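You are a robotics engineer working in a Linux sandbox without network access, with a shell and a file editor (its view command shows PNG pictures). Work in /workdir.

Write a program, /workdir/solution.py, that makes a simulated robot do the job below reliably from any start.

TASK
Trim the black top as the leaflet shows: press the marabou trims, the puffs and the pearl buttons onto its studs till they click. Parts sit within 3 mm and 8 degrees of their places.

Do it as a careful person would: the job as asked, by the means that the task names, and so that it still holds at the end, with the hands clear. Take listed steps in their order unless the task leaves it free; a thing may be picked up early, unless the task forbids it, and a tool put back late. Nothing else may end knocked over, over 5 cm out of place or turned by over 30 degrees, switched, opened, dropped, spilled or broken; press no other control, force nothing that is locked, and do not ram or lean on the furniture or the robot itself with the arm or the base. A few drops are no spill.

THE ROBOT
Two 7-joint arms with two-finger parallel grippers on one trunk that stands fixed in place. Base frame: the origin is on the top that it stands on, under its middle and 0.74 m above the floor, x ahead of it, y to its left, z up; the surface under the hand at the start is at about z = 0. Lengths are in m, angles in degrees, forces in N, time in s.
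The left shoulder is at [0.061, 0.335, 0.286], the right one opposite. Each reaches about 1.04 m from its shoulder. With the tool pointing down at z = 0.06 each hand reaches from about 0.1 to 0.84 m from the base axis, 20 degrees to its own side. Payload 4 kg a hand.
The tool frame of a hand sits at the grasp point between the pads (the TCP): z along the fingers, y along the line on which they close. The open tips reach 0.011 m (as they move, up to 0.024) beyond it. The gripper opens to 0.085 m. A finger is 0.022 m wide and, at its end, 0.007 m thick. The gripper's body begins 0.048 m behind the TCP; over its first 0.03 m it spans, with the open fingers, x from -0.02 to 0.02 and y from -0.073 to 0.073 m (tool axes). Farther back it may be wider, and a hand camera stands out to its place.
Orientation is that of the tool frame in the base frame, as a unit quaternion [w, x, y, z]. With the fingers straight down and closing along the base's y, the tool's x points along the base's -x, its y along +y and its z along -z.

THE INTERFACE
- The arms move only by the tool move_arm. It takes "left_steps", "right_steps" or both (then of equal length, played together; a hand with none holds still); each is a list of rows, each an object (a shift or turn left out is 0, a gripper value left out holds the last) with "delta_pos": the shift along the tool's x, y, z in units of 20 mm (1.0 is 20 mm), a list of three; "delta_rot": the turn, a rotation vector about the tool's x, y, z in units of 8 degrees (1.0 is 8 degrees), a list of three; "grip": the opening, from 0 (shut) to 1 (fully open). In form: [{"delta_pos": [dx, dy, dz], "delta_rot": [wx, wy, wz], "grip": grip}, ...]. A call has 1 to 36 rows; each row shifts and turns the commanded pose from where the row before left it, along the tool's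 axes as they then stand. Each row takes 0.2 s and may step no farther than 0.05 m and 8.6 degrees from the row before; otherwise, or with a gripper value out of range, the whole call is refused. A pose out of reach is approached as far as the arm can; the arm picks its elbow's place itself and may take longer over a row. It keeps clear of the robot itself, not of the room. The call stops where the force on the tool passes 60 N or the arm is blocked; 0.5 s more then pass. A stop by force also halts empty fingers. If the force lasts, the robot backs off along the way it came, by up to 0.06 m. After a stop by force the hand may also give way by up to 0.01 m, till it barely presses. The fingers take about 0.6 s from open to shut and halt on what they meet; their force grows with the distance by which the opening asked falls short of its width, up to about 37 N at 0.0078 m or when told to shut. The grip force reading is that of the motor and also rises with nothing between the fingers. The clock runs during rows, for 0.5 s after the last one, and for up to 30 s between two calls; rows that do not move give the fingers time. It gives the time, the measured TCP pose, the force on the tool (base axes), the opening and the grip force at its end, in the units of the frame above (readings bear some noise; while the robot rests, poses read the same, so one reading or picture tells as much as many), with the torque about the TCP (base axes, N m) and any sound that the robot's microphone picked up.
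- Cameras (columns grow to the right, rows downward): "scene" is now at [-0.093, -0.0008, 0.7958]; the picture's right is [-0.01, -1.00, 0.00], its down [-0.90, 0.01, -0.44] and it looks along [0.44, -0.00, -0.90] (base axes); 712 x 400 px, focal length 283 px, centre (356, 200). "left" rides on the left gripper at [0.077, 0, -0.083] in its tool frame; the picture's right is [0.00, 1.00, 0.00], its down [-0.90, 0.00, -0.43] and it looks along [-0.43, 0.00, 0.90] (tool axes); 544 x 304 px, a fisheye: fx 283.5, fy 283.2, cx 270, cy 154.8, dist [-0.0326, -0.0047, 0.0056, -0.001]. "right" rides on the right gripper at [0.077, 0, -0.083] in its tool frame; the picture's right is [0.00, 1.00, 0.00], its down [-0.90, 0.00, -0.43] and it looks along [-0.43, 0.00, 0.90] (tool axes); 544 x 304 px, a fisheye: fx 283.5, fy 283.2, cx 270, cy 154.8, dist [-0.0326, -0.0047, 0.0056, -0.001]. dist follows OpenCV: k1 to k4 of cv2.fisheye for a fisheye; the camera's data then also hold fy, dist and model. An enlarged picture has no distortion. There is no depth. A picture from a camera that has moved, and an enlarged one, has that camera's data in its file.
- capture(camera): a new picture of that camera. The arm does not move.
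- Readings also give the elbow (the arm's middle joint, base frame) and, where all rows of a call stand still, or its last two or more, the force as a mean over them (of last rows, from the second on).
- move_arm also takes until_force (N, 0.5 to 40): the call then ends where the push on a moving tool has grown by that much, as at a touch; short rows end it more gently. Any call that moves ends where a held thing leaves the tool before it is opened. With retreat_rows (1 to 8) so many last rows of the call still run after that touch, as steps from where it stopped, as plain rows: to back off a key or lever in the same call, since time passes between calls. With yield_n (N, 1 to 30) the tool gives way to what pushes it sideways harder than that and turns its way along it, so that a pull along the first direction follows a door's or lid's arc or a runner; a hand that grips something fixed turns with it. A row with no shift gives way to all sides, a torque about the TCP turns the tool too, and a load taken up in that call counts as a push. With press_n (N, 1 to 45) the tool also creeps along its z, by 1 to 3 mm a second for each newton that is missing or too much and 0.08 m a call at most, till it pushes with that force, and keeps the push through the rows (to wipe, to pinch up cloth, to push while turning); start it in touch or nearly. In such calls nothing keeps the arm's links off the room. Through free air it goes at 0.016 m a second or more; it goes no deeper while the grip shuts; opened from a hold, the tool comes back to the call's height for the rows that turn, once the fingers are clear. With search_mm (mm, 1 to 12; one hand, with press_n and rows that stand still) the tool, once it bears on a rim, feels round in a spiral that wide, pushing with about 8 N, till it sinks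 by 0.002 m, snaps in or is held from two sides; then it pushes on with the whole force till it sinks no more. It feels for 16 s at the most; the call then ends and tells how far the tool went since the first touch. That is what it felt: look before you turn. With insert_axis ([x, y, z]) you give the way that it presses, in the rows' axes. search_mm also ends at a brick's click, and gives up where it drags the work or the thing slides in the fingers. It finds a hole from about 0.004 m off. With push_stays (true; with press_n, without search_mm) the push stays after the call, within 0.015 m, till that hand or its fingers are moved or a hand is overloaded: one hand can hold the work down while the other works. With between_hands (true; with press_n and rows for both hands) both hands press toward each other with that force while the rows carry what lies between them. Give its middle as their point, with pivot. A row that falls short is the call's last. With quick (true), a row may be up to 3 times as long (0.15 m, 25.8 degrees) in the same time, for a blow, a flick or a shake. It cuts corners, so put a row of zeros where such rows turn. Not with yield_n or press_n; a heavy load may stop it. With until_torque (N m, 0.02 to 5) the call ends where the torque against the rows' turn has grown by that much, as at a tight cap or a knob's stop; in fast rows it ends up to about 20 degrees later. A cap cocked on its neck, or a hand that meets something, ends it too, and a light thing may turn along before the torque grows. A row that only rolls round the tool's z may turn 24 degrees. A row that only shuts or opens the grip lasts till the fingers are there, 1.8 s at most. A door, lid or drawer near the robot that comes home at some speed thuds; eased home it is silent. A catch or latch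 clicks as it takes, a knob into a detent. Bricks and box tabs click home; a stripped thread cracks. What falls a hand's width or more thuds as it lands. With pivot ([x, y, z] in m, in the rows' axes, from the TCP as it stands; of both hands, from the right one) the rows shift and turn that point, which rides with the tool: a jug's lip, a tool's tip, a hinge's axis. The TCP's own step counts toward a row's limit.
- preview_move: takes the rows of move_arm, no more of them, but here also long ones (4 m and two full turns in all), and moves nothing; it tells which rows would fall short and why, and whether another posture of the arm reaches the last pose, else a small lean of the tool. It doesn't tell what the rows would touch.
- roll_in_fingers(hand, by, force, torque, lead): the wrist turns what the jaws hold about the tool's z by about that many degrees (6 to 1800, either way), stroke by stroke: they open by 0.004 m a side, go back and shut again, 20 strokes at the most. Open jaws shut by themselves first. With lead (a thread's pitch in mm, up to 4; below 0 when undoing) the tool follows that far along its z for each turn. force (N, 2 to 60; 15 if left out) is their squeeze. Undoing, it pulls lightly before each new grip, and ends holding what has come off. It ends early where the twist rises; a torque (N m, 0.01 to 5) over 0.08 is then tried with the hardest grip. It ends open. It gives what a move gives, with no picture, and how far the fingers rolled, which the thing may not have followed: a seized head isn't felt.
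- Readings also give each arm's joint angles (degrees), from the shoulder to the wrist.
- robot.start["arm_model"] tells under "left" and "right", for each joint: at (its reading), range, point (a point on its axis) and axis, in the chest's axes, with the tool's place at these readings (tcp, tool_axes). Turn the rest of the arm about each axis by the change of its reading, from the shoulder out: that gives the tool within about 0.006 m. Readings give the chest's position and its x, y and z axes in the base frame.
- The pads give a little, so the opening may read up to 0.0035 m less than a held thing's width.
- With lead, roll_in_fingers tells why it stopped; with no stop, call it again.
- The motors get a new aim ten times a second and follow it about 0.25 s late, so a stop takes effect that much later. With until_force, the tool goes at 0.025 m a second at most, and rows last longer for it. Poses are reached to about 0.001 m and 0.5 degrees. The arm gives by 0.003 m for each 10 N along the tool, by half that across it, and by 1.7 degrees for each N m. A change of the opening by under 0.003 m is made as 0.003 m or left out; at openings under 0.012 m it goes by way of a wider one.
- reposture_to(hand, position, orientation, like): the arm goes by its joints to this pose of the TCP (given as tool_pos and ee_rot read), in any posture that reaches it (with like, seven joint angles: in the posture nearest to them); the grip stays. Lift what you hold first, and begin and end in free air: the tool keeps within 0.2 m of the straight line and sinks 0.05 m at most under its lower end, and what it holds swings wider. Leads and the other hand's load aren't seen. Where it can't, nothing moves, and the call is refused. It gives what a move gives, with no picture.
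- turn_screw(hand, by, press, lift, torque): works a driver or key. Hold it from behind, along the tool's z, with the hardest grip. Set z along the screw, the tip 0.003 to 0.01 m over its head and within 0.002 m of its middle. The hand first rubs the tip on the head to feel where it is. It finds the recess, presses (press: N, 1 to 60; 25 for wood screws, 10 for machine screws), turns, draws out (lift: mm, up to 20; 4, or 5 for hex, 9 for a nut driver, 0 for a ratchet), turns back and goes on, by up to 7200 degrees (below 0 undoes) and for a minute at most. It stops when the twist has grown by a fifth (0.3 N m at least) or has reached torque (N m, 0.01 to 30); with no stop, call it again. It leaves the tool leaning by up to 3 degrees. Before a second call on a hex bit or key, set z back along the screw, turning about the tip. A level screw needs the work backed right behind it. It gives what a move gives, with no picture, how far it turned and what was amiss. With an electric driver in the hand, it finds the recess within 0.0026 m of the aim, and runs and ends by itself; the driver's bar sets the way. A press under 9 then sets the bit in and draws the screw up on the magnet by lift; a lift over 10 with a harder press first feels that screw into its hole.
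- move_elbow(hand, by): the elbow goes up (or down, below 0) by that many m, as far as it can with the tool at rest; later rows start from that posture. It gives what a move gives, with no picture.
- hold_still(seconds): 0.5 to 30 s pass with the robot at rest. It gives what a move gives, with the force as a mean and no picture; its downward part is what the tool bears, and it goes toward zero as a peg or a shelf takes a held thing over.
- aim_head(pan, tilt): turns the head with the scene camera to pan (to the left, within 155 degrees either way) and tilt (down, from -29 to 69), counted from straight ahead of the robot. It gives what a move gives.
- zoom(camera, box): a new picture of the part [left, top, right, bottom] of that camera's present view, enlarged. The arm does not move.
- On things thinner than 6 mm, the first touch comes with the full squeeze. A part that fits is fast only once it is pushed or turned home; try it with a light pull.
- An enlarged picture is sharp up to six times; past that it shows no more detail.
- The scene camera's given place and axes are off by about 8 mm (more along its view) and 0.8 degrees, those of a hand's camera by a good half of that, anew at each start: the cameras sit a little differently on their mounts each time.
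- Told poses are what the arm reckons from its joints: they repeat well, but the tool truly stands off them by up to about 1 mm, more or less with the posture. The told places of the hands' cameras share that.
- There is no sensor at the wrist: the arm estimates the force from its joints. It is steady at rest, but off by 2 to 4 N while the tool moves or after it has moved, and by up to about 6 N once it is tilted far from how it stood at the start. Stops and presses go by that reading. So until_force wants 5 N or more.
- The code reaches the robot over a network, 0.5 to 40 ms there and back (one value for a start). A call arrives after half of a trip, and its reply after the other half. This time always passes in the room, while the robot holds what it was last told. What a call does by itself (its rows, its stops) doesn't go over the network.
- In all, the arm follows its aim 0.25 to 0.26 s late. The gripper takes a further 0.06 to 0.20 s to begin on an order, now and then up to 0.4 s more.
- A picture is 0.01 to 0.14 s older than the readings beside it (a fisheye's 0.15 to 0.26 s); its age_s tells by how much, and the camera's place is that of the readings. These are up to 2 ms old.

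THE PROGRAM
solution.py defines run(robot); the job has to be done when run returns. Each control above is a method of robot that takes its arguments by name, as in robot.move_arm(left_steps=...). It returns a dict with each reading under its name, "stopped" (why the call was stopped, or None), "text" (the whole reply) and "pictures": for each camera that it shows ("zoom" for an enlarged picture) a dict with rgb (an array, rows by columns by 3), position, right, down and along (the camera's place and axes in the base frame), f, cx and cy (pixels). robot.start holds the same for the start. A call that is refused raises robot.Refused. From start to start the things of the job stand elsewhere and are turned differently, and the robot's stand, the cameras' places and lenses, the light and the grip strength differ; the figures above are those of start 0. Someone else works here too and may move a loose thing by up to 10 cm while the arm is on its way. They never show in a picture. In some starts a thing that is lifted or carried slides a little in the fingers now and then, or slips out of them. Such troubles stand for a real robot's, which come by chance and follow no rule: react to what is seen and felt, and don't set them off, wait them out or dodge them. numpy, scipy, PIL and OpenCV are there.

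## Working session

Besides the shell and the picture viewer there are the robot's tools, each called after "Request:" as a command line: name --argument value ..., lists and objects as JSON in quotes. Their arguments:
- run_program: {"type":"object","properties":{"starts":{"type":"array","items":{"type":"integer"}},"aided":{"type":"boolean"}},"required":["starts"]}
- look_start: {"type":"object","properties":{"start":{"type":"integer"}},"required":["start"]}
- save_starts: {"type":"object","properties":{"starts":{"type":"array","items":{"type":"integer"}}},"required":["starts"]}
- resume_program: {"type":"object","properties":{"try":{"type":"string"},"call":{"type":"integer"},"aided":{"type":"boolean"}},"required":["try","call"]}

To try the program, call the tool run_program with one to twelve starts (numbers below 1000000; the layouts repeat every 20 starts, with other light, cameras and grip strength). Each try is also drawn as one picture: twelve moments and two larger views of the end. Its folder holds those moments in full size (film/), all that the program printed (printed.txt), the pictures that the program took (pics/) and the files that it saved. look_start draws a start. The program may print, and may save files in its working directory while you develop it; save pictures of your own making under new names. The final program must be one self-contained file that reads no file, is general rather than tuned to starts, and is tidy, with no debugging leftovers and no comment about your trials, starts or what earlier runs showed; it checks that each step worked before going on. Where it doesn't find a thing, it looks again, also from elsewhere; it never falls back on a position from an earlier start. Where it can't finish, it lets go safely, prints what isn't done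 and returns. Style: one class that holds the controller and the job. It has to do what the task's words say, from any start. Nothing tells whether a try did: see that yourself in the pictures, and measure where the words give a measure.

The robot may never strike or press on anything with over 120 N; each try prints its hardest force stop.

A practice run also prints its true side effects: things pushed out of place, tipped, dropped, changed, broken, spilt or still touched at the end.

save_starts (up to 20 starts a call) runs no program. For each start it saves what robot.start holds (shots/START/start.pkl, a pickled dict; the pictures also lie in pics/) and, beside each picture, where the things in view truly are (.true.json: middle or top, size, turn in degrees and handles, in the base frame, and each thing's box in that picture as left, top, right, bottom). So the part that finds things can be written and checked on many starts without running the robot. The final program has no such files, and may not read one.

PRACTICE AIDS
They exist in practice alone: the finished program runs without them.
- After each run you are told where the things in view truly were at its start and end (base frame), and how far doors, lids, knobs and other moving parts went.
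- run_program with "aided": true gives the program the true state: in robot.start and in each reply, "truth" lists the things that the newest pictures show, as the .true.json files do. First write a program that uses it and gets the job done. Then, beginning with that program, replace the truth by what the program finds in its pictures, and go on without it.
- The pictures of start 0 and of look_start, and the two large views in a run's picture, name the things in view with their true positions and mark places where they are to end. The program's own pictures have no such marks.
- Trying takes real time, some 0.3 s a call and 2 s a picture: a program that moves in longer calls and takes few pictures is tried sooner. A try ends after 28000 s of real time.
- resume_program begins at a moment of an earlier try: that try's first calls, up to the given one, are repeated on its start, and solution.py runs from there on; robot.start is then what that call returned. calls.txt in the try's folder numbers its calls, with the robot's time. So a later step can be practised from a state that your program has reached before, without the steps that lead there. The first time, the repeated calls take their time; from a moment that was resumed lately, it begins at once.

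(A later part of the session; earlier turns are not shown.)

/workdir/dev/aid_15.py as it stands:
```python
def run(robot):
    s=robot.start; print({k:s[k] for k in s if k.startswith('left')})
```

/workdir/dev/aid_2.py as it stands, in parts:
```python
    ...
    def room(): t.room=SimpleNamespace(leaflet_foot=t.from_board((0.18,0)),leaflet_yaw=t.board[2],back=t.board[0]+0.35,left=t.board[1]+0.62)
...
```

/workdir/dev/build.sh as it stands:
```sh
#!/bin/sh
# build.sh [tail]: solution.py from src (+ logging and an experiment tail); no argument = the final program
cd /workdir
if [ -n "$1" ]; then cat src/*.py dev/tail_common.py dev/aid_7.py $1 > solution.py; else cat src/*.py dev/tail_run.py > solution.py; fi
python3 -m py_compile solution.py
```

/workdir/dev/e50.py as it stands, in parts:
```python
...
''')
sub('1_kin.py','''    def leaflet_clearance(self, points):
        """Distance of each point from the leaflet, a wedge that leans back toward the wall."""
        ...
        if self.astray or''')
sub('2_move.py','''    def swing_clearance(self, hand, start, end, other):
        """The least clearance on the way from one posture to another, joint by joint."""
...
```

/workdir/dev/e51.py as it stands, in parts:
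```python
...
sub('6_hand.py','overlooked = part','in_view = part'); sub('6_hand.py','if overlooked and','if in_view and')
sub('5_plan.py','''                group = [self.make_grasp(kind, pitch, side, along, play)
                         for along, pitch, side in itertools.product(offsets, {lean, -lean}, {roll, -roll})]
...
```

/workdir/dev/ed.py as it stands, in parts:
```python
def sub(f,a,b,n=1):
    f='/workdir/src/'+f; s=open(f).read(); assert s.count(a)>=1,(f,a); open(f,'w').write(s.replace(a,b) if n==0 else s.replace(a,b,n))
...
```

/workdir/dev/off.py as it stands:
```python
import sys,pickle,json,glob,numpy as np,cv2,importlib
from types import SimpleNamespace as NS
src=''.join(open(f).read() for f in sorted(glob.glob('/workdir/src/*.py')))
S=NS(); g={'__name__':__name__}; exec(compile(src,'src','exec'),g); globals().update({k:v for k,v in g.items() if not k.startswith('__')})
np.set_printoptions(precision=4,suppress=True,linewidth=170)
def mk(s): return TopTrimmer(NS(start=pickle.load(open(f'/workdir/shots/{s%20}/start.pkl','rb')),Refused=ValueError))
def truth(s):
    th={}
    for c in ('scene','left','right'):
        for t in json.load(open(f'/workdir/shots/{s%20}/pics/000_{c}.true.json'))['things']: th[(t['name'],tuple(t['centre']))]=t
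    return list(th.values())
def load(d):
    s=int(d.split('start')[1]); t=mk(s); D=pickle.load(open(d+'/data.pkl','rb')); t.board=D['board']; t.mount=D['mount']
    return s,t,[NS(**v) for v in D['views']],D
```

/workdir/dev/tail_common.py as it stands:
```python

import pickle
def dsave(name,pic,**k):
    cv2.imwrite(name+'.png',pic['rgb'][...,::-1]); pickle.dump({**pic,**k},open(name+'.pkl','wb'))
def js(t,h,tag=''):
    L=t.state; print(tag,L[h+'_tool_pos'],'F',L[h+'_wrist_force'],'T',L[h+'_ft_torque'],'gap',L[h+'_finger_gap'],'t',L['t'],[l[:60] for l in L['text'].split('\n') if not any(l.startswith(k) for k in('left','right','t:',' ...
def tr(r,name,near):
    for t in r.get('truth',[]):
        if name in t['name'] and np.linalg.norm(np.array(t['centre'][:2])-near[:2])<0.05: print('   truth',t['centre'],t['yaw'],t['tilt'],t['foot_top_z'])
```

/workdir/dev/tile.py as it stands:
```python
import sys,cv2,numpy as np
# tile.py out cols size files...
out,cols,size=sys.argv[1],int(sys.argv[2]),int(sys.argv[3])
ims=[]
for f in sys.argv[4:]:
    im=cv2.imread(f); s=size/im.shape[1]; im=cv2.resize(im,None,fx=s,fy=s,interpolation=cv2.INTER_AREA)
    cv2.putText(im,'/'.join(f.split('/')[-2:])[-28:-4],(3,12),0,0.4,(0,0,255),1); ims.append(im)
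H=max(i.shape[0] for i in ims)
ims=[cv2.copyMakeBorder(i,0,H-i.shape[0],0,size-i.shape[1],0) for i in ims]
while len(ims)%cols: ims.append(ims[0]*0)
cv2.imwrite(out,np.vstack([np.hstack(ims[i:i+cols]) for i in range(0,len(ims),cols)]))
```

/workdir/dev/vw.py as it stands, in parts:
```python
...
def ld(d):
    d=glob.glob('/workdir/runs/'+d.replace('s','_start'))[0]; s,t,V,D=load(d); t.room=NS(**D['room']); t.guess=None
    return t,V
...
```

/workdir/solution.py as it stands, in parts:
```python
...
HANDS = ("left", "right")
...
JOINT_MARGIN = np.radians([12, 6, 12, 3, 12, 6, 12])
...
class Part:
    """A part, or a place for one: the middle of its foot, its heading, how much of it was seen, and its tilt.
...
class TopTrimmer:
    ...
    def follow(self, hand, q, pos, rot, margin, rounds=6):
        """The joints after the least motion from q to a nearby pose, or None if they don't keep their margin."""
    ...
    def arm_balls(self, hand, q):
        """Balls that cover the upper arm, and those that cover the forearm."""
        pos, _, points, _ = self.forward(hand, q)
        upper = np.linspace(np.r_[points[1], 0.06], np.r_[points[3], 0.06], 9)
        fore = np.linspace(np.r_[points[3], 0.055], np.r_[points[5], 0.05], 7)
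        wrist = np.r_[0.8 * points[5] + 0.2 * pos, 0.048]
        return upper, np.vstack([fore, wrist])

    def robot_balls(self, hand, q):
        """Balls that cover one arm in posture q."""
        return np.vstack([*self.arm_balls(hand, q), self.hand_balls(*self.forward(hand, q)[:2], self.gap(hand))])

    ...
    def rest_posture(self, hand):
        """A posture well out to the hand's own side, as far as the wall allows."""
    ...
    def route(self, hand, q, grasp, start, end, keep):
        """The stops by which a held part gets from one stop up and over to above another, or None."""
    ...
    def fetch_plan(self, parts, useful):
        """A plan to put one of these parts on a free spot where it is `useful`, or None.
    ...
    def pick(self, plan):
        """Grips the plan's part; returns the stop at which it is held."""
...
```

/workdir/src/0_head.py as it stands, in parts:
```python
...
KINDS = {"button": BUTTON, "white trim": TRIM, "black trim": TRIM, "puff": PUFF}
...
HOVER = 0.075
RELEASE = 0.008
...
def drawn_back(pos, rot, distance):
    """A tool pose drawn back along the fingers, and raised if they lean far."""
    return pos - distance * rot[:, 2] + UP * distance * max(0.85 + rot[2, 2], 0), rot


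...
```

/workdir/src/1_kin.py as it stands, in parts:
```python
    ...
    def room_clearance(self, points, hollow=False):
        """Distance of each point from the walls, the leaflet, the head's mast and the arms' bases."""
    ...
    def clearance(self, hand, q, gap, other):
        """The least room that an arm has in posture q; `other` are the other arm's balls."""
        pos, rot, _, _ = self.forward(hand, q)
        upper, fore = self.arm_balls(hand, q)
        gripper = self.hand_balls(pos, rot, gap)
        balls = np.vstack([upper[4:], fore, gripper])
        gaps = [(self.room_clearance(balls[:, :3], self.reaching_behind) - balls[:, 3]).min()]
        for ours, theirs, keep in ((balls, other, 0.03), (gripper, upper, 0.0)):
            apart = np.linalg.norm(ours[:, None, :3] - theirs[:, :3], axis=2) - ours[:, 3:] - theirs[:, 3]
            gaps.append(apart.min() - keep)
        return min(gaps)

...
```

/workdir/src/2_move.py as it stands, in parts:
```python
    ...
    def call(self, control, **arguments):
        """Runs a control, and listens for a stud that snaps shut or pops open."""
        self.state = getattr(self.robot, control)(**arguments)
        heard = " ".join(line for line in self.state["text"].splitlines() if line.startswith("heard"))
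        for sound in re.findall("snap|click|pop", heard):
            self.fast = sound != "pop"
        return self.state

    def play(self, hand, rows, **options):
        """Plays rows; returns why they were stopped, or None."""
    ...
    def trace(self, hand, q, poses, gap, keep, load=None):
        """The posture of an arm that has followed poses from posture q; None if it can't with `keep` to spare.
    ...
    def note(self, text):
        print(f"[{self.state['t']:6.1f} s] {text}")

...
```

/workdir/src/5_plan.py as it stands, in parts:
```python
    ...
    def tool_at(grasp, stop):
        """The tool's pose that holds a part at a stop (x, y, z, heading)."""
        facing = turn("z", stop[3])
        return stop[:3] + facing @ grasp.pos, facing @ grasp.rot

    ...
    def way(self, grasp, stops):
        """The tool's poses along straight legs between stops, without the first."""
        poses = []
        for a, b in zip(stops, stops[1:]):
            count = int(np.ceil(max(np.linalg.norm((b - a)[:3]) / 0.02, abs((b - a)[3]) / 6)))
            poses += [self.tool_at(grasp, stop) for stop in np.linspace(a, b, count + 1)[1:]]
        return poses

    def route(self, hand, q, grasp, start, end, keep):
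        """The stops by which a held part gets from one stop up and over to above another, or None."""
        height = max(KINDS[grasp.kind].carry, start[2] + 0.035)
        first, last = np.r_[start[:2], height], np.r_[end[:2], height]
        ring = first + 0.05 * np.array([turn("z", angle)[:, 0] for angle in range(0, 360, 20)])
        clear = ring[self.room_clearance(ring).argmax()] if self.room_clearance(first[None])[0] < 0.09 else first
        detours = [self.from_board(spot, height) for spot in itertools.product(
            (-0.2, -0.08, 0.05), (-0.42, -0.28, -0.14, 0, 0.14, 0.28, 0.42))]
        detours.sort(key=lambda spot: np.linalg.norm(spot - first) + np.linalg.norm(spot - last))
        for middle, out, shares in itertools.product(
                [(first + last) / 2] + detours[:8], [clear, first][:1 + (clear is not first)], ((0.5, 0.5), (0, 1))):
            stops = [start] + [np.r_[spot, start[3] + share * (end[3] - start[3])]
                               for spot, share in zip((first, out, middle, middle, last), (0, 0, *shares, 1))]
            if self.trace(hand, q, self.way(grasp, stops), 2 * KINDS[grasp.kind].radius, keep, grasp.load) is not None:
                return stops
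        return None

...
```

```bash
cd /workdir/dev
cat > e52.py <<'E'
from ed import *
sub('1_kin.py','''        """The least room that an arm has in posture q; `other` are the other arm's balls."""
''','''        """The least room that an arm has in posture q; `other` are the other arm's balls.

        The links count as thicker than they are, since the arm picks its elbow's place itself.
        """
''')
sub('1_kin.py','''        gaps = [(self.room_clearance(balls[:, :3], self.reaching_behind) - balls[:, 3]).min()]
''','''        room = self.room_clearance(balls[:, :3], self.reaching_behind) - balls[:, 3]
        gaps = [room[-len(gripper):].min(), room[:-len(gripper)].min() - 0.015]
''')
sub('5_plan.py','''        """The stops by which a held part gets from one stop up and over to above another, or None."""
        height = max(''','''        """The stops by which a held part gets from one stop up and over to above another, or None.

        From there the arm has to have room to set it down and to draw back, too.
        """
        width = 2 * KINDS[grasp.kind].radius
        landing = [drawn_back(*self.tool_at(grasp, end), share * HOVER) for share in (0.3, 0, 0.5, 1)]
        landing[0] = self.tool_at(grasp, end + [0, 0, 0.025, 0])
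        height = max(''')
sub('5_plan.py','''        landing = [drawn_back(*self.tool_at(grasp, end), share * HOVER) for share in (0.3, 0, 0.5, 1)]
        landing[0] = self.tool_at(grasp, end + [0, 0, 0.025, 0])
''','''        landing = [drawn_back(*self.tool_at(grasp, end), share * HOVER) for share in (0, 0.5, 1)]
''')
sub('5_plan.py','''            if self.trace(hand, q, self.way(grasp, stops), 2 * KINDS[grasp.kind].radius, keep, grasp.load) is not None:
                return stops
''','''            above = self.trace(hand, q, self.way(grasp, stops), width, keep, grasp.load)
            if above is not None and self.trace(hand, above, landing, width + RELEASE, keep) is not None:
                return stops
''')
sub('2_move.py','''        """Runs a control, and listens for a stud that snaps shut or pops open."""
''','''        """Runs a control, listens for a stud that snaps shut or pops open, and tells if an arm has leant on a thing."""
''')
sub('2_move.py','''            self.fast = sound != "pop"
''','''            self.fast = sound != "pop"
        for line in re.findall(".*leant on.*", self.state["text"]):
            self.note(line)
''')
E
python3 e52.py; export OMP_NUM_THREADS=1 OPENBLAS_NUM_THREADS=1; python3 t6.py | cut -c1-150; for k in 1 2; do python3 t6.py $k | grep -c FAIL; done; awk '/^\[ 389/,/^\[ 45[0-9]/' ../runs/041_start1/printed.txt | cut -c1-170 | head -30
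```

```text
0 n=11 b=[ 0.316 -0.1  ]  buR buR buR-10> buR whL whR-10 whR-17 blR blR blL10 puL puL 8.4s
1 n=11 b=[0.366 0.2  ]  buR buR buR whL whL17 whLr26!> whL blR blL-10 blL puL puL 3.1s
2 n=11 b=[0.316 0.05 ]  buR buL buR-10 whL whL whL17 blR blR blR puL puL 0.8s
3 n=11 b=[0.266 0.   ]  buR buR10 buL-10> buL whL whL whR-10> whL blR blR! blL-10> blL puL puR10 14.4s
4 n=11 b=[0.366 0.   ]  buL buL buL whL whL whL blR blR blR-17 puL puL 1.6s
5 n=11 b=[ 0.316 -0.1  ]  buR buR buR10 whL whL whL blR blR blR-17> blL17 puL puR 13.1s
6 n=11 b=[0.366 0.   ]  buR buR buR whL whL whL blR blL blR10 puL puR 0.6s
7 n=11 b=[0.266 0.   ]  buR buR buL whL whL whL-17 blR blL-10! blR-17> blR-17 puL puL 25.5s
8 n=11 b=[ 0.366 -0.05 ]  buR buR buR whL whL whR blR blL blR-17 puL puL 0.6s
9 n=11 b=[0.366 0.   ]  buR buR buR whL whR whL-17r14> whL blR blR blR puL puL 1.8s
10 n=11 b=[0.366 0.   ]  buR buL buR10 whL whL whR blR blR blRr14> blR puL puR 2.0s
11 n=11 b=[0.366 0.   ]  buR buR buR whL whL whL-10> whL blR blL blRr26!> blR puR puR-10> puL 11.2s
12 n=11 b=[0.366 0.   ]  buR buR buR-10 whL whL whR> whL blR blR blL puL puL-25!> puL 12.0s
13 n=11 b=[0.316 0.05 ]  buR buR buR whL whL whL-17> whL blR blR blL-17> blR puL puL 2.5s
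14 n=11 b=[0.316 0.05 ]  buR buL buL-10> buR whL whL whL17 blR blR blR> blR puL puR-10> puL 10.8s
15 n=11 b=[0.366 0.   ]  buR buR buL-10 whL whL whL blR blR blR puL puR 0.8s
16 n=11 b=[0.316 0.   ]  buR buR-10 buL-10 whL whL whL> whL blR blR-10 blRr-14> blR puL puL-10 3.0s
17 n=11 b=[0.316 0.   ]  buR buR buR whL whR whL-25> whL blR blR blL10 puL puR 1.5s
18 n=11 b=[0.316 0.1  ]  buR buR buR whL whL whL blR10 blL blR-10 puL puL10 2.0s
19 n=11 b=[0.366 0.   ]  buR buR buR whL whL whL-17> whL blR blR blL-10 puL puL 1.5s
0
0
[ 389.9 s] behind False
[ 389.9 s] plan: #48 puff [0.4071 0.5193 0.    ] yaw 0 tilt 0.0 -> [0.5056 0.1043 0.0237] PLACE left [0. 0.] along 0.000 keep 0.02
      #49 truth u puff [0.405, 0.518, 0.017] in tool [ 2.  0. 12.] yaw -164.0 tilt 41 z [-0.009, 0.042]
[ 404.3 s] ends [-1.2 -1.2]
[ 405.7 s] grip None gap 0.0347 force 41.8
      #50 truth u puff [0.405, 0.518, 0.017] in tool [ 2.  0. 12.] yaw -164.0 tilt 42 z [-0.009, 0.042]
[ 406.7 s] ends [-1.  -0.8]
      #51 truth u puff [0.508, 0.106, 0.074] in tool [ 2.  0. 13.] yaw -163.0 tilt 41 z [0.048, 0.099]
[ 413.3 s] studs [-0.4 -0.1 -0. ]
[ 419.2 s] touch [ 0.7 -0.6  6.1] F [0.3, -1.9, 1.4]
[ 420.7 s] touch [ 0.7 -0.6  6.1] F [0.8, -2.1, 1.6]
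[ 422.4 s] press 15 : [0.5069 0.1042 0.0537] F [-1.3, -1.1, 15.2] gap 0.0347 fast False []
[ 424.1 s] press 25 : [0.5071 0.1039 0.0536] F [-0.9, -0.5, 23.2] gap 0.0347 fast False []
[ 425.8 s] press 35 : [0.5083 0.1051 0.0529] F [0.7, 0.4, 31.9] gap 0.0347 fast False []
[ 427.5 s] press 45 : [0.5126 0.1042 0.046 ] F [4.3, -0.9, 39.8] gap 0.0326 fast False []
[ 429.3 s] press 5 : [0.5125 0.1043 0.046 ] F [4.3, -2.8, 6.8] gap 0.0326 fast False []
[ 435.5 s] touch [-0.9  0.1  2.8] F [1.0, -1.0, 2.2]
[ 436.7 s] touch [-0.7  0.   2.8] F [1.3, -1.4, 1.6]
[ 438.4 s] press 15 : [0.5031 0.1045 0.0503] F [-1.1, -0.5, 15.3] gap 0.0326 fast False []
[ 440.1 s] press 25 : [0.504  0.103  0.0486] F [-0.9, -2.1, 22.9] gap 0.0326 fast False []
[ 441.9 s] press 5 : [0.5039 0.1029 0.0486] F [2.2, -2.5, 7.3] gap 0.0323 fast False []
[ 441.9 s] seat puff True off [-1.9 -2.  -4.1]
[ 443.2 s] TAMP
[ 450.0 s] the puff hasn't clicked
```

```bash
cd /workdir/dev; export OMP_NUM_THREADS=1; cat > t50.py <<'E'
from vw import *
t,V=ld('041s2'); t.resting={h:t.robot_balls(h,t.rest_posture(h)) for h in HANDS}; t.out_of_sight=lambda p:np.zeros(len(p))
part=Part('puff',np.array([.6386,.2838,0])); t.parts=[part]
P=t.fetch_plan([part],lambda p:True); print(P.keep,P.target.pos,P.hand,t.reaching_behind)
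g,q=P.grasp,P.pick.q; start,end=np.r_[part.pos,P.pick.yaw],np.r_[P.target.pos,P.put.yaw]
stops=t.route(P.hand,q,g,start,end,.6*P.keep); least=1
for p in t.way(g,stops+[end])+[drawn_back(*t.tool_at(g,end),d) for d in (.025,.05,.075)]:
    q=t.follow(P.hand,q,*p,JOINT_MARGIN/6); b=np.vstack(t.arm_balls(P.hand,q)); least=min(least,(t.room.left-b[:,1]-b[:,3]).min())
print('least gap of the links to the wall',round(least,3))
E
python3 t50.py; cd ..; sh dev/build.sh; awk 'length>120' solution.py; python3 -m pyflakes solution.py 2>/dev/null; diff dev/final_v6.py solution.py | grep -c '^[<>]'; cp -r src dev/src_v7; cp solution.py dev/final_v7.py
```

```text
0.005 [0.4765 0.4498 0.    ] left False
least gap of the links to the wall 0.051
87
```

Request:
run_program --starts '[112,113,114,115,116,117,118,119,120,121,122,123]'

```text
start 112: the program ran to its end; ended at 590 s after 383 calls; force stops 0; side effects: none; picture: runs/043_start112/film.png
truly, at the start (base frame, m): marabou trim middle [0.348, 0.388, 0.01], turned -173.0 degrees; marabou trim middle [0.481, 0.316, 0.01], turned -110.0 degrees; marabou trim middle [0.167, 0.224, 0.01], turned -156.0 degrees; marabou trim middle [0.6, -0.461, 0.01], turned -47.0 degrees; marabou trim middle [0.402, -0.276, 0.01], turned -145.0 degrees; marabou trim middle [0.256, -0.301, 0.01], turned -114.0 degrees; marabou puff middle [0.683, 0.26, 0.014], turned -87.0 degrees; marabou puff middle [0.402, 0.282, 0.014], turned -156.0 degrees; pearl button middle [0.574, -0.324, 0.007], turned 61.0 degrees; pearl button middle [0.61, -0.255, 0.007], turned 75.0 degrees; pearl button middle [0.408, -0.348, 0.007], turned 99.0 degrees; trimming leaflet middle [0.643, 0.004, 0.133], turned -92.0 degrees
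truly, at the end (base frame, m): marabou trim middle [0.44, 0.0, 0.032], turned 90.0 degrees; marabou trim middle [0.44, -0.117, 0.032], turned -90.0 degrees; marabou trim middle [0.44, 0.117, 0.032], turned -90.0 degrees; marabou trim middle [0.257, 0.117, 0.032], turned 90.0 degrees; marabou trim middle [0.257, 0.0, 0.032], turned -90.0 degrees; marabou trim middle [0.257, -0.117, 0.032], turned -90.0 degrees; marabou puff middle [0.505, 0.095, 0.037], turned -102.0 degrees; marabou puff middle [0.505, -0.095, 0.037], turned -156.0 degrees; pearl button middle [0.39, 0.0, 0.029], turned 61.0 degrees; pearl button middle [0.304, 0.0, 0.029], turned 75.0 degrees; pearl button middle [0.347, 0.0, 0.029], turned 99.0 degrees
[  38.6 s] left camera fitted to the studs within 0.14 mm
[  67.9 s] right camera fitted to the studs within 0.16 mm
All parts have clicked onto their studs.

start 113: the program ran to its end; ended at 625 s after 400 calls; force stops 0; side effects: none; picture: runs/043_start113/film.png
truly, at the start (base frame, m): marabou trim middle [0.315, 0.379, 0.01], turned -76.0 degrees; marabou trim middle [0.189, 0.365, 0.01], turned 8.0 degrees; marabou trim middle [0.368, 0.557, 0.01], turned 19.0 degrees; marabou trim middle [0.106, -0.253, 0.01], turned -1.0 degrees; marabou trim middle [0.556, -0.263, 0.01], turned 159.0 degrees; marabou trim middle [0.381, -0.388, 0.01], turned 26.0 degrees; marabou puff middle [0.299, 0.481, 0.014], turned -139.0 degrees; marabou puff middle [0.462, 0.325, 0.014], turned 138.0 degrees; pearl button middle [0.322, -0.301, 0.007], turned 102.0 degrees; pearl button middle [0.344, -0.199, 0.007], turned -160.0 degrees; pearl button middle [0.406, -0.24, 0.007], turned -161.0 degrees; trimming leaflet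 middle [0.594, 0.05, 0.133], turned -90.0 degrees
truly, at the end (base frame, m): marabou trim middle [0.39, 0.05, 0.032], turned -90.0 degrees; marabou trim middle [0.39, 0.167, 0.032], turned -90.0 degrees; marabou trim middle [0.39, -0.067, 0.032], turned -90.0 degrees; marabou trim middle [0.207, -0.067, 0.032], turned 90.0 degrees; marabou trim middle [0.207, 0.167, 0.032], turned -90.0 degrees; marabou trim middle [0.207, 0.05, 0.032], turned 90.0 degrees; marabou puff middle [0.455, -0.045, 0.037], turned -139.0 degrees; marabou puff middle [0.455, 0.145, 0.037], turned 92.0 degrees; pearl button middle [0.34, 0.05, 0.029], turned 102.0 degrees; pearl button middle [0.254, 0.05, 0.029], turned -160.0 degrees; pearl button middle [0.297, 0.05, 0.029], turned -161.0 degrees
[  38.6 s] left camera fitted to the studs within 0.11 mm
[  68.2 s] right camera fitted to the studs within 0.12 mm
[ 183.8 s] there is no room for the fingers beside the button
All parts have clicked onto their studs.

start 114: the program ran to its end; ended at 683 s after 412 calls; force stops 0; side effects: none; picture: runs/043_start114/film.png
truly, at the start (base frame, m): marabou trim middle [0.238, 0.47, 0.01], turned 112.0 degrees; marabou trim middle [0.339, 0.368, 0.01], turned -81.0 degrees; marabou trim middle [0.36, 0.504, 0.01], turned 10.0 degrees; marabou trim middle [0.4, -0.185, 0.01], turned 175.0 degrees; marabou trim middle [0.399, -0.261, 0.01], turned -5.0 degrees; marabou trim middle [0.44, -0.395, 0.01], turned 82.0 degrees; marabou puff middle [0.173, 0.339, 0.014], turned 81.0 degrees; marabou puff middle [0.558, 0.315, 0.014], turned -166.0 degrees; pearl button middle [0.541, -0.257, 0.007], turned -45.0 degrees; pearl button middle [0.255, -0.317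, 0.007], turned -20.0 degrees; pearl button middle [0.156, -0.296, 0.007], turned 52.0 degrees; trimming leaflet middle [0.595, 0.032, 0.133], turned -90.0 degrees
truly, at the end (base frame, m): marabou trim middle [0.39, 0.167, 0.032], turned 90.0 degrees; marabou trim middle [0.39, 0.05, 0.032], turned -90.0 degrees; marabou trim middle [0.39, -0.067, 0.032], turned -90.0 degrees; marabou trim middle [0.207, -0.067, 0.032], turned -90.0 degrees; marabou trim middle [0.207, 0.167, 0.032], turned 90.0 degrees; marabou trim middle [0.207, 0.05, 0.032], turned 90.0 degrees; marabou puff middle [0.455, 0.145, 0.037], turned 68.0 degrees; marabou puff middle [0.455, -0.045, 0.037], turned 179.0 degrees; pearl button middle [0.34, 0.05, 0.029], turned -45.0 degrees; pearl button middle [0.297, 0.05, 0.029], turned -19.0 degrees; pearl button middle [0.254, 0.05, 0.029], turned 67.0 degrees
[  38.2 s] left camera fitted to the studs within 0.12 mm
[  67.5 s] right camera fitted to the studs within 0.14 mm
[ 489.0 s] the fingers aren't round the black trim
All parts have clicked onto their studs.

start 115: the program ran to its end; ended at 541 s after 362 calls; force stops 0; side effects: none; picture: runs/043_start115/film.png
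truly, at the start (base frame, m): marabou trim middle [0.617, 0.364, 0.01], turned 152.0 degrees; marabou trim middle [0.398, 0.377, 0.01], turned 91.0 degrees; marabou trim middle [0.478, 0.313, 0.01], turned 130.0 degrees; marabou trim middle [0.635, -0.312, 0.01], turned 115.0 degrees; marabou trim middle [0.388, -0.385, 0.01], turned 96.0 degrees; marabou trim middle [0.467, -0.372, 0.01], turned 131.0 degrees; marabou puff middle [0.516, 0.495, 0.014], turned -91.0 degrees; marabou puff middle [0.138, 0.179, 0.014], turned 126.0 degrees; pearl button middle [0.189, -0.282, 0.007], turned 159.0 degrees; pearl button middle [0.417, -0.239, 0.007], turned 128.0 degrees; pearl button middle [0.507, -0.29, 0.007], turned -97.0 degrees; trimming leaflet middle [0.641, -0.007, 0.133], turned -88.0 degrees
truly, at the end (base frame, m): marabou trim middle [0.44, -0.117, 0.032], turned 90.0 degrees; marabou trim middle [0.44, 0.117, 0.032], turned 90.0 degrees; marabou trim middle [0.44, 0.0, 0.032], turned 90.0 degrees; marabou trim middle [0.257, 0.117, 0.032], turned 90.0 degrees; marabou trim middle [0.257, -0.117, 0.032], turned 90.0 degrees; marabou trim middle [0.257, 0.0, 0.032], turned 90.0 degrees; marabou puff middle [0.505, -0.095, 0.037], turned -90.0 degrees; marabou puff middle [0.505, 0.095, 0.037], turned 126.0 degrees; pearl button middle [0.304, 0.0, 0.029], turned 159.0 degrees; pearl button middle [0.347, 0.0, 0.029], turned 128.0 degrees; pearl button middle [0.39, 0.0, 0.029], turned -97.0 degrees
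[  38.6 s] left camera fitted to the studs within 0.11 mm
[  67.8 s] right camera fitted to the studs within 0.11 mm
All parts have clicked onto their studs.

start 116: the program ran to its end; ended at 607 s after 383 calls; force stops 0; side effects: none; picture: runs/043_start116/film.png
truly, at the start (base frame, m): marabou trim middle [0.488, 0.251, 0.01], turned -11.0 degrees; marabou trim middle [0.373, 0.338, 0.01], turned 126.0 degrees; marabou trim middle [0.541, 0.423, 0.01], turned -65.0 degrees; marabou trim middle [0.292, -0.434, 0.01], turned -175.0 degrees; marabou trim middle [0.44, -0.314, 0.01], turned -26.0 degrees; marabou trim middle [0.615, -0.306, 0.01], turned -32.0 degrees; marabou puff middle [0.626, 0.306, 0.014], turned 56.0 degrees; marabou puff middle [0.477, 0.321, 0.014], turned 1.0 degrees; pearl button middle [0.165, -0.241, 0.007], turned -107.0 degrees; pearl button middle [0.474, -0.247, 0.007], turned 168.0 degrees; pearl button middle [0.531, -0.254, 0.007], turned -77.0 degrees; trimming leaflet middle [0.594, 0.0, 0.133], turned -90.0 degrees
truly, at the end (base frame, m): marabou trim middle [0.39, 0.117, 0.032], turned -90.0 degrees; marabou trim middle [0.39, 0.0, 0.032], turned 90.0 degrees; marabou trim middle [0.39, -0.117, 0.032], turned -90.0 degrees; marabou trim middle [0.207, 0.0, 0.032], turned -90.0 degrees; marabou trim middle [0.207, 0.117, 0.032], turned -90.0 degrees; marabou trim middle [0.207, -0.117, 0.032], turned -90.0 degrees; marabou puff middle [0.455, 0.095, 0.037], turned 40.0 degrees; marabou puff middle [0.455, -0.095, 0.037], turned -30.0 degrees; pearl button middle [0.254, 0.0, 0.029], turned -107.0 degrees; pearl button middle [0.34, 0.0, 0.029], turned 168.0 degrees; pearl button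 middle [0.297, 0.0, 0.029], turned -77.0 degrees
[  38.6 s] left camera fitted to the studs within 0.16 mm
[  68.0 s] right camera fitted to the studs within 0.10 mm
All parts have clicked onto their studs.

start 117: the program ran to its end; ended at 687 s after 447 calls; force stops 0; side effects: none; picture: runs/043_start117/film.png
truly, at the start (base frame, m): marabou trim middle [0.425, 0.407, 0.01], turned -70.0 degrees; marabou trim middle [0.204, 0.32, 0.01], turned -118.0 degrees; marabou trim middle [0.3, 0.282, 0.01], turned -75.0 degrees; marabou trim middle [0.427, -0.46, 0.01], turned -172.0 degrees; marabou trim middle [0.218, -0.379, 0.01], turned 36.0 degrees; marabou trim middle [0.475, -0.349, 0.01], turned 118.0 degrees; marabou puff middle [0.562, 0.302, 0.014], turned -65.0 degrees; marabou puff middle [0.118, 0.133, 0.014], turned -41.0 degrees; pearl button middle [0.535, -0.456, 0.007], turned 20.0 degrees; pearl button middle [0.322, -0.388, 0.007], turned -3.0 degrees; pearl button middle [0.397, -0.326, 0.007], turned 1.0 degrees; trimming leaflet middle [0.59, -0.062, 0.133], turned -91.0 degrees
truly, at the end (base frame, m): marabou trim middle [0.39, 0.067, 0.032], turned -90.0 degrees; marabou trim middle [0.39, -0.05, 0.032], turned 90.0 degrees; marabou trim middle [0.39, -0.167, 0.032], turned 90.0 degrees; marabou trim middle [0.207, 0.067, 0.032], turned -91.0 degrees; marabou trim middle [0.207, -0.167, 0.032], turned 90.0 degrees; marabou trim middle [0.207, -0.05, 0.032], turned -90.0 degrees; marabou puff middle [0.455, -0.145, 0.037], turned -64.0 degrees; marabou puff middle [0.455, 0.045, 0.037], turned -41.0 degrees; pearl button middle [0.34, -0.05, 0.029], turned 20.0 degrees; pearl button middle [0.254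, -0.05, 0.029], turned 0.0 degrees; pearl button middle [0.297, -0.05, 0.029], turned 2.0 degrees
[  38.8 s] left camera fitted to the studs within 0.12 mm
[  68.2 s] right camera fitted to the studs within 0.09 mm
[ 134.2 s] the fingers aren't round the button
[ 231.8 s] the white trim has slipped out of the fingers
All parts have clicked onto their studs.

start 118: the program ran to its end; ended at 588 s after 376 calls; force stops 0; side effects: none; picture: runs/043_start118/film.png
truly, at the start (base frame, m): marabou trim middle [0.318, 0.417, 0.01], turned -155.0 degrees; marabou trim middle [0.339, 0.537, 0.01], turned -85.0 degrees; marabou trim middle [0.443, 0.439, 0.01], turned -111.0 degrees; marabou trim middle [0.257, -0.227, 0.01], turned -86.0 degrees; marabou trim middle [0.286, -0.404, 0.01], turned 34.0 degrees; marabou trim middle [0.335, -0.248, 0.01], turned -100.0 degrees; marabou puff middle [0.53, 0.359, 0.014], turned -65.0 degrees; marabou puff middle [0.153, 0.517, 0.014], turned -56.0 degrees; pearl button middle [0.396, -0.139, 0.007], turned -125.0 degrees; pearl button middle [0.404, -0.273, 0.007], turned 17.0 degrees; pearl button middle [0.456, -0.216, 0.007], turned -73.0 degrees; trimming leaflet middle [0.594, 0.1, 0.133], turned -90.0 degrees
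truly, at the end (base frame, m): marabou trim middle [0.39, 0.217, 0.032], turned -90.0 degrees; marabou trim middle [0.39, -0.017, 0.032], turned -90.0 degrees; marabou trim middle [0.39, 0.1, 0.032], turned -90.0 degrees; marabou trim middle [0.207, 0.1, 0.032], turned -90.0 degrees; marabou trim middle [0.207, -0.017, 0.032], turned 90.0 degrees; marabou trim middle [0.207, 0.217, 0.032], turned -90.0 degrees; marabou puff middle [0.455, 0.005, 0.037], turned -5.0 degrees; marabou puff middle [0.455, 0.195, 0.037], turned 3.0 degrees; pearl button middle [0.254, 0.1, 0.029], turned -125.0 degrees; pearl button middle [0.297, 0.1, 0.029], turned 18.0 degrees; pearl button middle [0.34, 0.1, 0.029], turned -74.0 degrees
[  38.8 s] left camera fitted to the studs within 0.12 mm
[  68.3 s] right camera fitted to the studs within 0.12 mm
All parts have clicked onto their studs.

start 119: the program ran to its end; ended at 567 s after 387 calls; force stops 0; side effects: none; picture: runs/043_start119/film.png
truly, at the start (base frame, m): marabou trim middle [0.322, 0.316, 0.01], turned -96.0 degrees; marabou trim middle [0.426, 0.495, 0.01], turned 152.0 degrees; marabou trim middle [0.195, 0.392, 0.01], turned 21.0 degrees; marabou trim middle [0.177, -0.311, 0.01], turned -137.0 degrees; marabou trim middle [0.313, -0.457, 0.01], turned 18.0 degrees; marabou trim middle [0.537, -0.41, 0.01], turned 96.0 degrees; marabou puff middle [0.403, 0.294, 0.014], turned -62.0 degrees; marabou puff middle [0.462, 0.412, 0.014], turned -27.0 degrees; pearl button middle [0.445, -0.283, 0.007], turned 86.0 degrees; pearl button middle [0.339, -0.286, 0.007], turned -1.0 degrees; pearl button middle [0.435, -0.373, 0.007], turned -120.0 degrees; trimming leaflet middle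 [0.643, 0.009, 0.133], turned -88.0 degrees
truly, at the end (base frame, m): marabou trim middle [0.44, 0.0, 0.032], turned -90.0 degrees; marabou trim middle [0.44, -0.117, 0.032], turned 90.0 degrees; marabou trim middle [0.44, 0.117, 0.032], turned 90.0 degrees; marabou trim middle [0.257, -0.117, 0.032], turned 90.0 degrees; marabou trim middle [0.257, 0.0, 0.032], turned 90.0 degrees; marabou trim middle [0.257, 0.117, 0.032], turned -90.0 degrees; marabou puff middle [0.505, 0.095, 0.037], turned -61.0 degrees; marabou puff middle [0.505, -0.095, 0.037], turned -28.0 degrees; pearl button middle [0.304, 0.0, 0.029], turned 85.0 degrees; pearl button middle [0.347, 0.0, 0.029], turned -1.0 degrees; pearl button middle [0.39, 0.0, 0.029], turned -120.0 degrees
[  38.7 s] left camera fitted to the studs within 0.10 mm
[  68.1 s] right camera fitted to the studs within 0.11 mm
All parts have clicked onto their studs.

start 120: the program ran to its end; ended at 674 s after 408 calls; force stops 0; side effects: none; picture: runs/043_start120/film.png
truly, at the start (base frame, m): marabou trim middle [0.488, 0.183, 0.01], turned -113.0 degrees; marabou trim middle [0.209, 0.356, 0.01], turned -85.0 degrees; marabou trim middle [0.073, 0.143, 0.01], turned -21.0 degrees; marabou trim middle [0.253, -0.394, 0.01], turned -121.0 degrees; marabou trim middle [0.404, -0.474, 0.01], turned -160.0 degrees; marabou trim middle [0.422, -0.353, 0.01], turned 3.0 degrees; marabou puff middle [0.574, 0.28, 0.014], turned 133.0 degrees; marabou puff middle [0.57, 0.178, 0.014], turned -155.0 degrees; pearl button middle [0.354, -0.411, 0.007], turned 139.0 degrees; pearl button middle [0.492, -0.41, 0.007], turned 142.0 degrees; pearl button middle [0.638, -0.393, 0.007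], turned -49.0 degrees; trimming leaflet middle [0.594, -0.1, 0.133], turned -90.0 degrees
truly, at the end (base frame, m): marabou trim middle [0.39, -0.217, 0.032], turned -90.0 degrees; marabou trim middle [0.39, 0.017, 0.032], turned 90.0 degrees; marabou trim middle [0.39, -0.1, 0.032], turned 90.0 degrees; marabou trim middle [0.207, -0.217, 0.032], turned -90.0 degrees; marabou trim middle [0.207, 0.017, 0.032], turned -90.0 degrees; marabou trim middle [0.207, -0.1, 0.032], turned 90.0 degrees; marabou puff middle [0.455, -0.005, 0.037], turned 149.0 degrees; marabou puff middle [0.455, -0.195, 0.037], turned -171.0 degrees; pearl button middle [0.34, -0.1, 0.029], turned 139.0 degrees; pearl button middle [0.254, -0.1, 0.029], turned 147.0 degrees; pearl button middle [0.297, -0.1, 0.029], turned -21.0 degrees
[  38.9 s] left camera fitted to the studs within 0.10 mm
[  68.5 s] right camera fitted to the studs within 0.10 mm
[  98.8 s] the button has slipped out of the fingers
[ 257.7 s] the button lies upright
All parts have clicked onto their studs.

start 121: the program ran to its end; ended at 670 s after 417 calls; force stops 0; side effects: none; picture: runs/043_start121/film.png
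truly, at the start (base frame, m): marabou trim middle [0.197, 0.482, 0.01], turned -94.0 degrees; marabou trim middle [0.655, 0.481, 0.01], turned 0.0 degrees; marabou trim middle [0.488, 0.612, 0.01], turned -87.0 degrees; marabou trim middle [0.568, -0.185, 0.01], turned 70.0 degrees; marabou trim middle [0.123, 0.044, 0.01], turned -136.0 degrees; marabou trim middle [0.146, -0.175, 0.01], turned -116.0 degrees; marabou puff middle [0.572, 0.546, 0.014], turned 97.0 degrees; marabou puff middle [0.597, 0.628, 0.014], turned -149.0 degrees; pearl button middle [0.353, -0.134, 0.007], turned 85.0 degrees; pearl button middle [0.499, -0.291, 0.007], turned -173.0 degrees; pearl button middle [0.371, -0.061, 0.007], turned -103.0 degrees; trimming leaflet middle [0.637, 0.229, 0.133], turned -88.0 degrees
truly, at the end (base frame, m): marabou trim middle [0.44, 0.2, 0.032], turned -90.0 degrees; marabou trim middle [0.44, 0.317, 0.032], turned -90.0 degrees; marabou trim middle [0.44, 0.083, 0.032], turned -90.0 degrees; marabou trim middle [0.257, 0.317, 0.032], turned 90.0 degrees; marabou trim middle [0.257, 0.2, 0.032], turned 90.0 degrees; marabou trim middle [0.257, 0.083, 0.032], turned -90.0 degrees; marabou puff middle [0.505, 0.295, 0.037], turned 90.0 degrees; marabou puff middle [0.505, 0.105, 0.037], turned -150.0 degrees; pearl button middle [0.347, 0.2, 0.029], turned 85.0 degrees; pearl button middle [0.39, 0.2, 0.029], turned -173.0 degrees; pearl button middle [0.304, 0.2, 0.029], turned -99.0 degrees
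[  38.1 s] left camera fitted to the studs within 0.10 mm
[  68.8 s] right camera fitted to the studs within 0.10 mm
All parts have clicked onto their studs.

start 122: the program ran to its end; ended at 669 s after 424 calls; force stops 0; side effects: none; picture: runs/043_start122/film.png
truly, at the start (base frame, m): marabou trim middle [0.24, 0.378, 0.01], turned -116.0 degrees; marabou trim middle [0.332, 0.501, 0.01], turned 68.0 degrees; marabou trim middle [0.495, 0.446, 0.01], turned 119.0 degrees; marabou trim middle [0.537, -0.254, 0.01], turned -74.0 degrees; marabou trim middle [0.322, -0.278, 0.01], turned 96.0 degrees; marabou trim middle [0.396, -0.409, 0.01], turned 86.0 degrees; marabou puff middle [0.348, 0.381, 0.014], turned -78.0 degrees; marabou puff middle [0.374, 0.316, 0.014], turned 22.0 degrees; pearl button middle [0.458, -0.222, 0.007], turned 171.0 degrees; pearl button middle [0.268, -0.361, 0.007], turned -156.0 degrees; pearl button middle [0.648, -0.263, 0.007], turned -36.0 degrees; trimming leaflet middle [0.594, 0.05, 0.133], turned -90.0 degrees
truly, at the end (base frame, m): marabou trim middle [0.39, 0.05, 0.032], turned -90.0 degrees; marabou trim middle [0.39, -0.067, 0.032], turned 90.0 degrees; marabou trim middle [0.39, 0.167, 0.032], turned 90.0 degrees; marabou trim middle [0.207, 0.167, 0.032], turned 90.0 degrees; marabou trim middle [0.207, -0.067, 0.032], turned -90.0 degrees; marabou trim middle [0.207, 0.05, 0.032], turned 90.0 degrees; marabou puff middle [0.455, -0.045, 0.037], turned -78.0 degrees; marabou puff middle [0.455, 0.145, 0.037], turned 23.0 degrees; pearl button middle [0.34, 0.05, 0.029], turned 171.0 degrees; pearl button middle [0.297, 0.05, 0.029], turned -156.0 degrees; pearl button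 middle [0.254, 0.05, 0.029], turned -44.0 degrees
[  38.5 s] left camera fitted to the studs within 0.10 mm
[  68.1 s] right camera fitted to the studs within 0.10 mm
[ 233.9 s] the white trim has slipped out of the fingers
[ 439.6 s] the fingers aren't round the black trim
All parts have clicked onto their studs.

start 123: the program ran to its end; ended at 865 s after 517 calls; force stops 0; side effects: none; picture: runs/043_start123/film.png
truly, at the start (base frame, m): marabou trim middle [0.331, 0.443, 0.01], turned 166.0 degrees; marabou trim middle [0.416, 0.33, 0.01], turned -89.0 degrees; marabou trim middle [0.049, 0.205, 0.01], turned -31.0 degrees; marabou trim middle [0.167, -0.313, 0.01], turned 48.0 degrees; marabou trim middle [0.346, -0.343, 0.01], turned -99.0 degrees; marabou trim middle [0.549, -0.355, 0.01], turned -59.0 degrees; marabou puff middle [0.217, 0.302, 0.014], turned -25.0 degrees; marabou puff middle [0.473, 0.277, 0.014], turned -137.0 degrees; pearl button middle [0.297, -0.358, 0.007], turned -170.0 degrees; pearl button middle [0.451, -0.343, 0.007], turned -84.0 degrees; pearl button middle [0.217, -0.418, 0.007], turned -49.0 degrees; trimming leaflet middle [0.539, 0.004, 0.133], turned -91.0 degrees
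truly, at the end (base frame, m): marabou trim middle [0.34, 0.0, 0.032], turned 90.0 degrees; marabou trim middle [0.34, -0.117, 0.032], turned -90.0 degrees; marabou trim middle [0.34, 0.117, 0.032], turned -90.0 degrees; marabou trim middle [0.157, 0.0, 0.032], turned -90.0 degrees; marabou trim middle [0.157, -0.117, 0.032], turned 90.0 degrees; marabou trim middle [0.157, 0.117, 0.032], turned -90.0 degrees; marabou puff middle [0.405, 0.095, 0.037], turned -54.0 degrees; marabou puff middle [0.405, -0.095, 0.037], turned -77.0 degrees; pearl button middle [0.247, 0.0, 0.029], turned -170.0 degrees; pearl button middle [0.29, 0.0, 0.029], turned -89.0 degrees; pearl button middle [0.204, 0.0, 0.029], turned -19.0 degrees
[  38.6 s] left camera fitted to the studs within 0.12 mm
[  67.9 s] right camera fitted to the studs within 0.11 mm
[ 364.0 s] the fingers aren't round the white trim
[ 396.3 s] the white trim has slipped out of the fingers
[ 602.8 s] row 1 steps farther than a row can; nothing moved
All parts have clicked onto their studs.
```

```bash
cd /workdir; awk '$2>545 && $2<680' runs/043_start123/calls.txt | cut -c1-60 | paste - - - ; ls runs/043_start123/pics | grep png | sed -n 95,130p | tr '\n' ' '
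```

```text
324 547.0 s reposture_to	325 547.0 s zoom	326 547.1 s zoom
327 547.1 s zoom	328 550.1 s move_arm	329 555.9 s reposture_to
330 556.9 s hold_still	331 556.9 s zoom	332 557.9 s move_arm
333 560.2 s move_arm	334 561.2 s hold_still	335 561.2 s zoom
336 562.3 s move_arm	337 563.3 s hold_still	338 563.3 s zoom
339 569.0 s move_arm	340 570.0 s hold_still	341 570.0 s zoom
342 570.7 s move_arm	343 571.7 s hold_still	344 571.8 s zoom
345 572.5 s move_arm	346 574.1 s move_arm	347 576.4 s move_arm
348 593.5 s move_arm	349 595.2 s move_arm	350 596.9 s move_arm
351 598.6 s move_arm	352 600.4 s move_arm	353 601.1 s move_arm
354 602.8 s move_arm	355 603.8 s move_arm	356 604.7 s move_arm
357 605.8 s move_arm	358 607.1 s move_arm	359 611.4 s reposture_to
360 611.4 s zoom	361 611.4 s zoom	362 611.5 s zoom
363 612.4 s reposture_to	364 612.4 s zoom	365 612.4 s zoom
366 612.5 s zoom	367 619.1 s reposture_to	368 620.0 s move_arm
369 625.4 s reposture_to	370 626.4 s hold_still	371 626.4 s zoom
372 627.4 s move_arm	373 629.7 s move_arm	374 630.6 s move_arm
375 635.5 s move_arm	376 641.8 s move_arm	377 643.2 s move_arm
378 644.3 s move_arm	379 645.2 s reposture_to	380 646.1 s move_arm
381 657.4 s reposture_to	382 658.4 s hold_still	383 658.4 s zoom
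384 659.4 s move_arm	385 661.7 s move_arm	386 662.8 s hold_still
387 662.8 s zoom	388 663.9 s move_arm	389 664.9 s hold_still
390 664.9 s zoom	391 671.5 s move_arm	392 672.5 s hold_still
393 672.5 s zoom	394 673.3 s move_arm	395 674.3 s hold_still
396 674.3 s zoom	397 675.1 s move_arm	398 676.4 s move_arm
399 678.6 s move_arm		
408_zoom.png 410_zoom.png 411_zoom.png 412_zoom.png 418_zoom.png 431_zoom.png 435_zoom.png 438_zoom.png 441_zoom.png 444_zoom.png 458_zoom.png 459_zoom.png 460_zoom.png 465_zoom.png 478_zoom.png 482_zoom.png 485_zoom.png 488_zoom.png 491_zoom.png 504_zoom.png 505_zoom.png 506_zoom.png 511_zoom.png 515_zoom.png 518_zoom.png 521_zoom.png 535_zoom.png 536_zoom.png 537_zoom.png 543_zoom.png 547_zoom.png 550_zoom.png 553_zoom.png 556_zoom.png 
```

```bash
cd /workdir; sh dev/build.sh dev/aid_15.py; cd runs/043_start123/pics; python3 ../../../dev/tile.py /workdir/v/a.png 3 440 331_zoom.png 335_zoom.png 338_zoom.png 341_zoom.png 344_zoom.png 362_zoom.png; ls | grep -E "^3(3|4|6)" | grep png | tr '\n' ' '
```

```text
336_zoom.png 337_zoom.png 338_zoom.png 342_zoom.png 346_zoom.png 349_zoom.png 368_zoom.png 369_zoom.png [ WARN:0@0.009] global loadsave.cpp:275 findDecoder imread_('331_zoom.png'): can't open/read file: check file path/integrity
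Traceback (most recent call last):
  File "/workdir/runs/043_start123/pics/../../../dev/tile.py", line 6, in <module>
    im=cv2.imread(f); s=size/im.shape[1]; im=cv2.resize(im,None,fx=s,fy=s,interpolation=cv2.INTER_AREA)
                             ^^^^^^^^
AttributeError: 'NoneType' object has no attribute 'shape'
```

Request:
resume_program --try "043_start123" --call 354

```text
start 123: the program ran to its end; ended at 603 s after 0 calls; force stops 0; side effects: trim hem is still touched; picture: runs/044_start123/film.png
truly, at the start (base frame, m): marabou trim middle [0.331, 0.443, 0.01], turned 166.0 degrees; marabou trim middle [0.416, 0.33, 0.01], turned -89.0 degrees; marabou trim middle [0.049, 0.205, 0.01], turned -31.0 degrees; marabou trim middle [0.167, -0.313, 0.01], turned 48.0 degrees; marabou trim middle [0.346, -0.343, 0.01], turned -99.0 degrees; marabou trim middle [0.549, -0.355, 0.01], turned -59.0 degrees; marabou puff middle [0.217, 0.302, 0.014], turned -25.0 degrees; marabou puff middle [0.473, 0.277, 0.014], turned -137.0 degrees; pearl button middle [0.297, -0.358, 0.007], turned -170.0 degrees; pearl button middle [0.451, -0.343, 0.007], turned -84.0 degrees; pearl button middle [0.217, -0.418, 0.007], turned -49.0 degrees; trimming leaflet middle [0.539, 0.004, 0.133], turned -91.0 degrees
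truly, at the end (base frame, m): marabou trim middle [0.34, 0.0, 0.032], turned 90.0 degrees; marabou trim middle [0.34, -0.117, 0.032], turned -90.0 degrees; marabou trim middle [0.34, 0.117, 0.032], turned -90.0 degrees; marabou trim middle [0.167, -0.313, 0.01], turned 48.0 degrees; marabou trim middle [0.154, -0.001, 0.035], turned -85.0 degrees; marabou trim middle [0.157, 0.117, 0.032], turned -90.0 degrees; marabou puff middle [0.217, 0.302, 0.014], turned -25.0 degrees; marabou puff middle [0.473, 0.277, 0.014], turned -137.0 degrees; pearl button middle [0.247, 0.0, 0.029], turned -170.0 degrees; pearl button middle [0.29, 0.0, 0.029], turned -89.0 degrees; pearl button middle [0.204, 0.0, 0.029], turned -19.0 degrees; trimming leaflet middle [0.539, 0.004, 0.133], turned -91.0 degrees
{'left_tool_pos': [0.346, 0.4951, 0.2353], 'left_ee_rot': [0.0, 0.966, 0.259, 0.001], 'left_wrist_force': [-0.8, 0.2, 0.3], 'left_mean force': [-0.78, 0.05, 0.35], 'left_ft_torque': [0.3, -0.39, -0.11], 'left_finger_gap': 0.0307, 'left_grip_force': 0.1, 'left_joint angles': [-29.0, 7.9, 1.4, 112.2, -0.3, 59.8, 0.6], 'left_elbow': [0.1081, 0.3631, 0.7031]}
```

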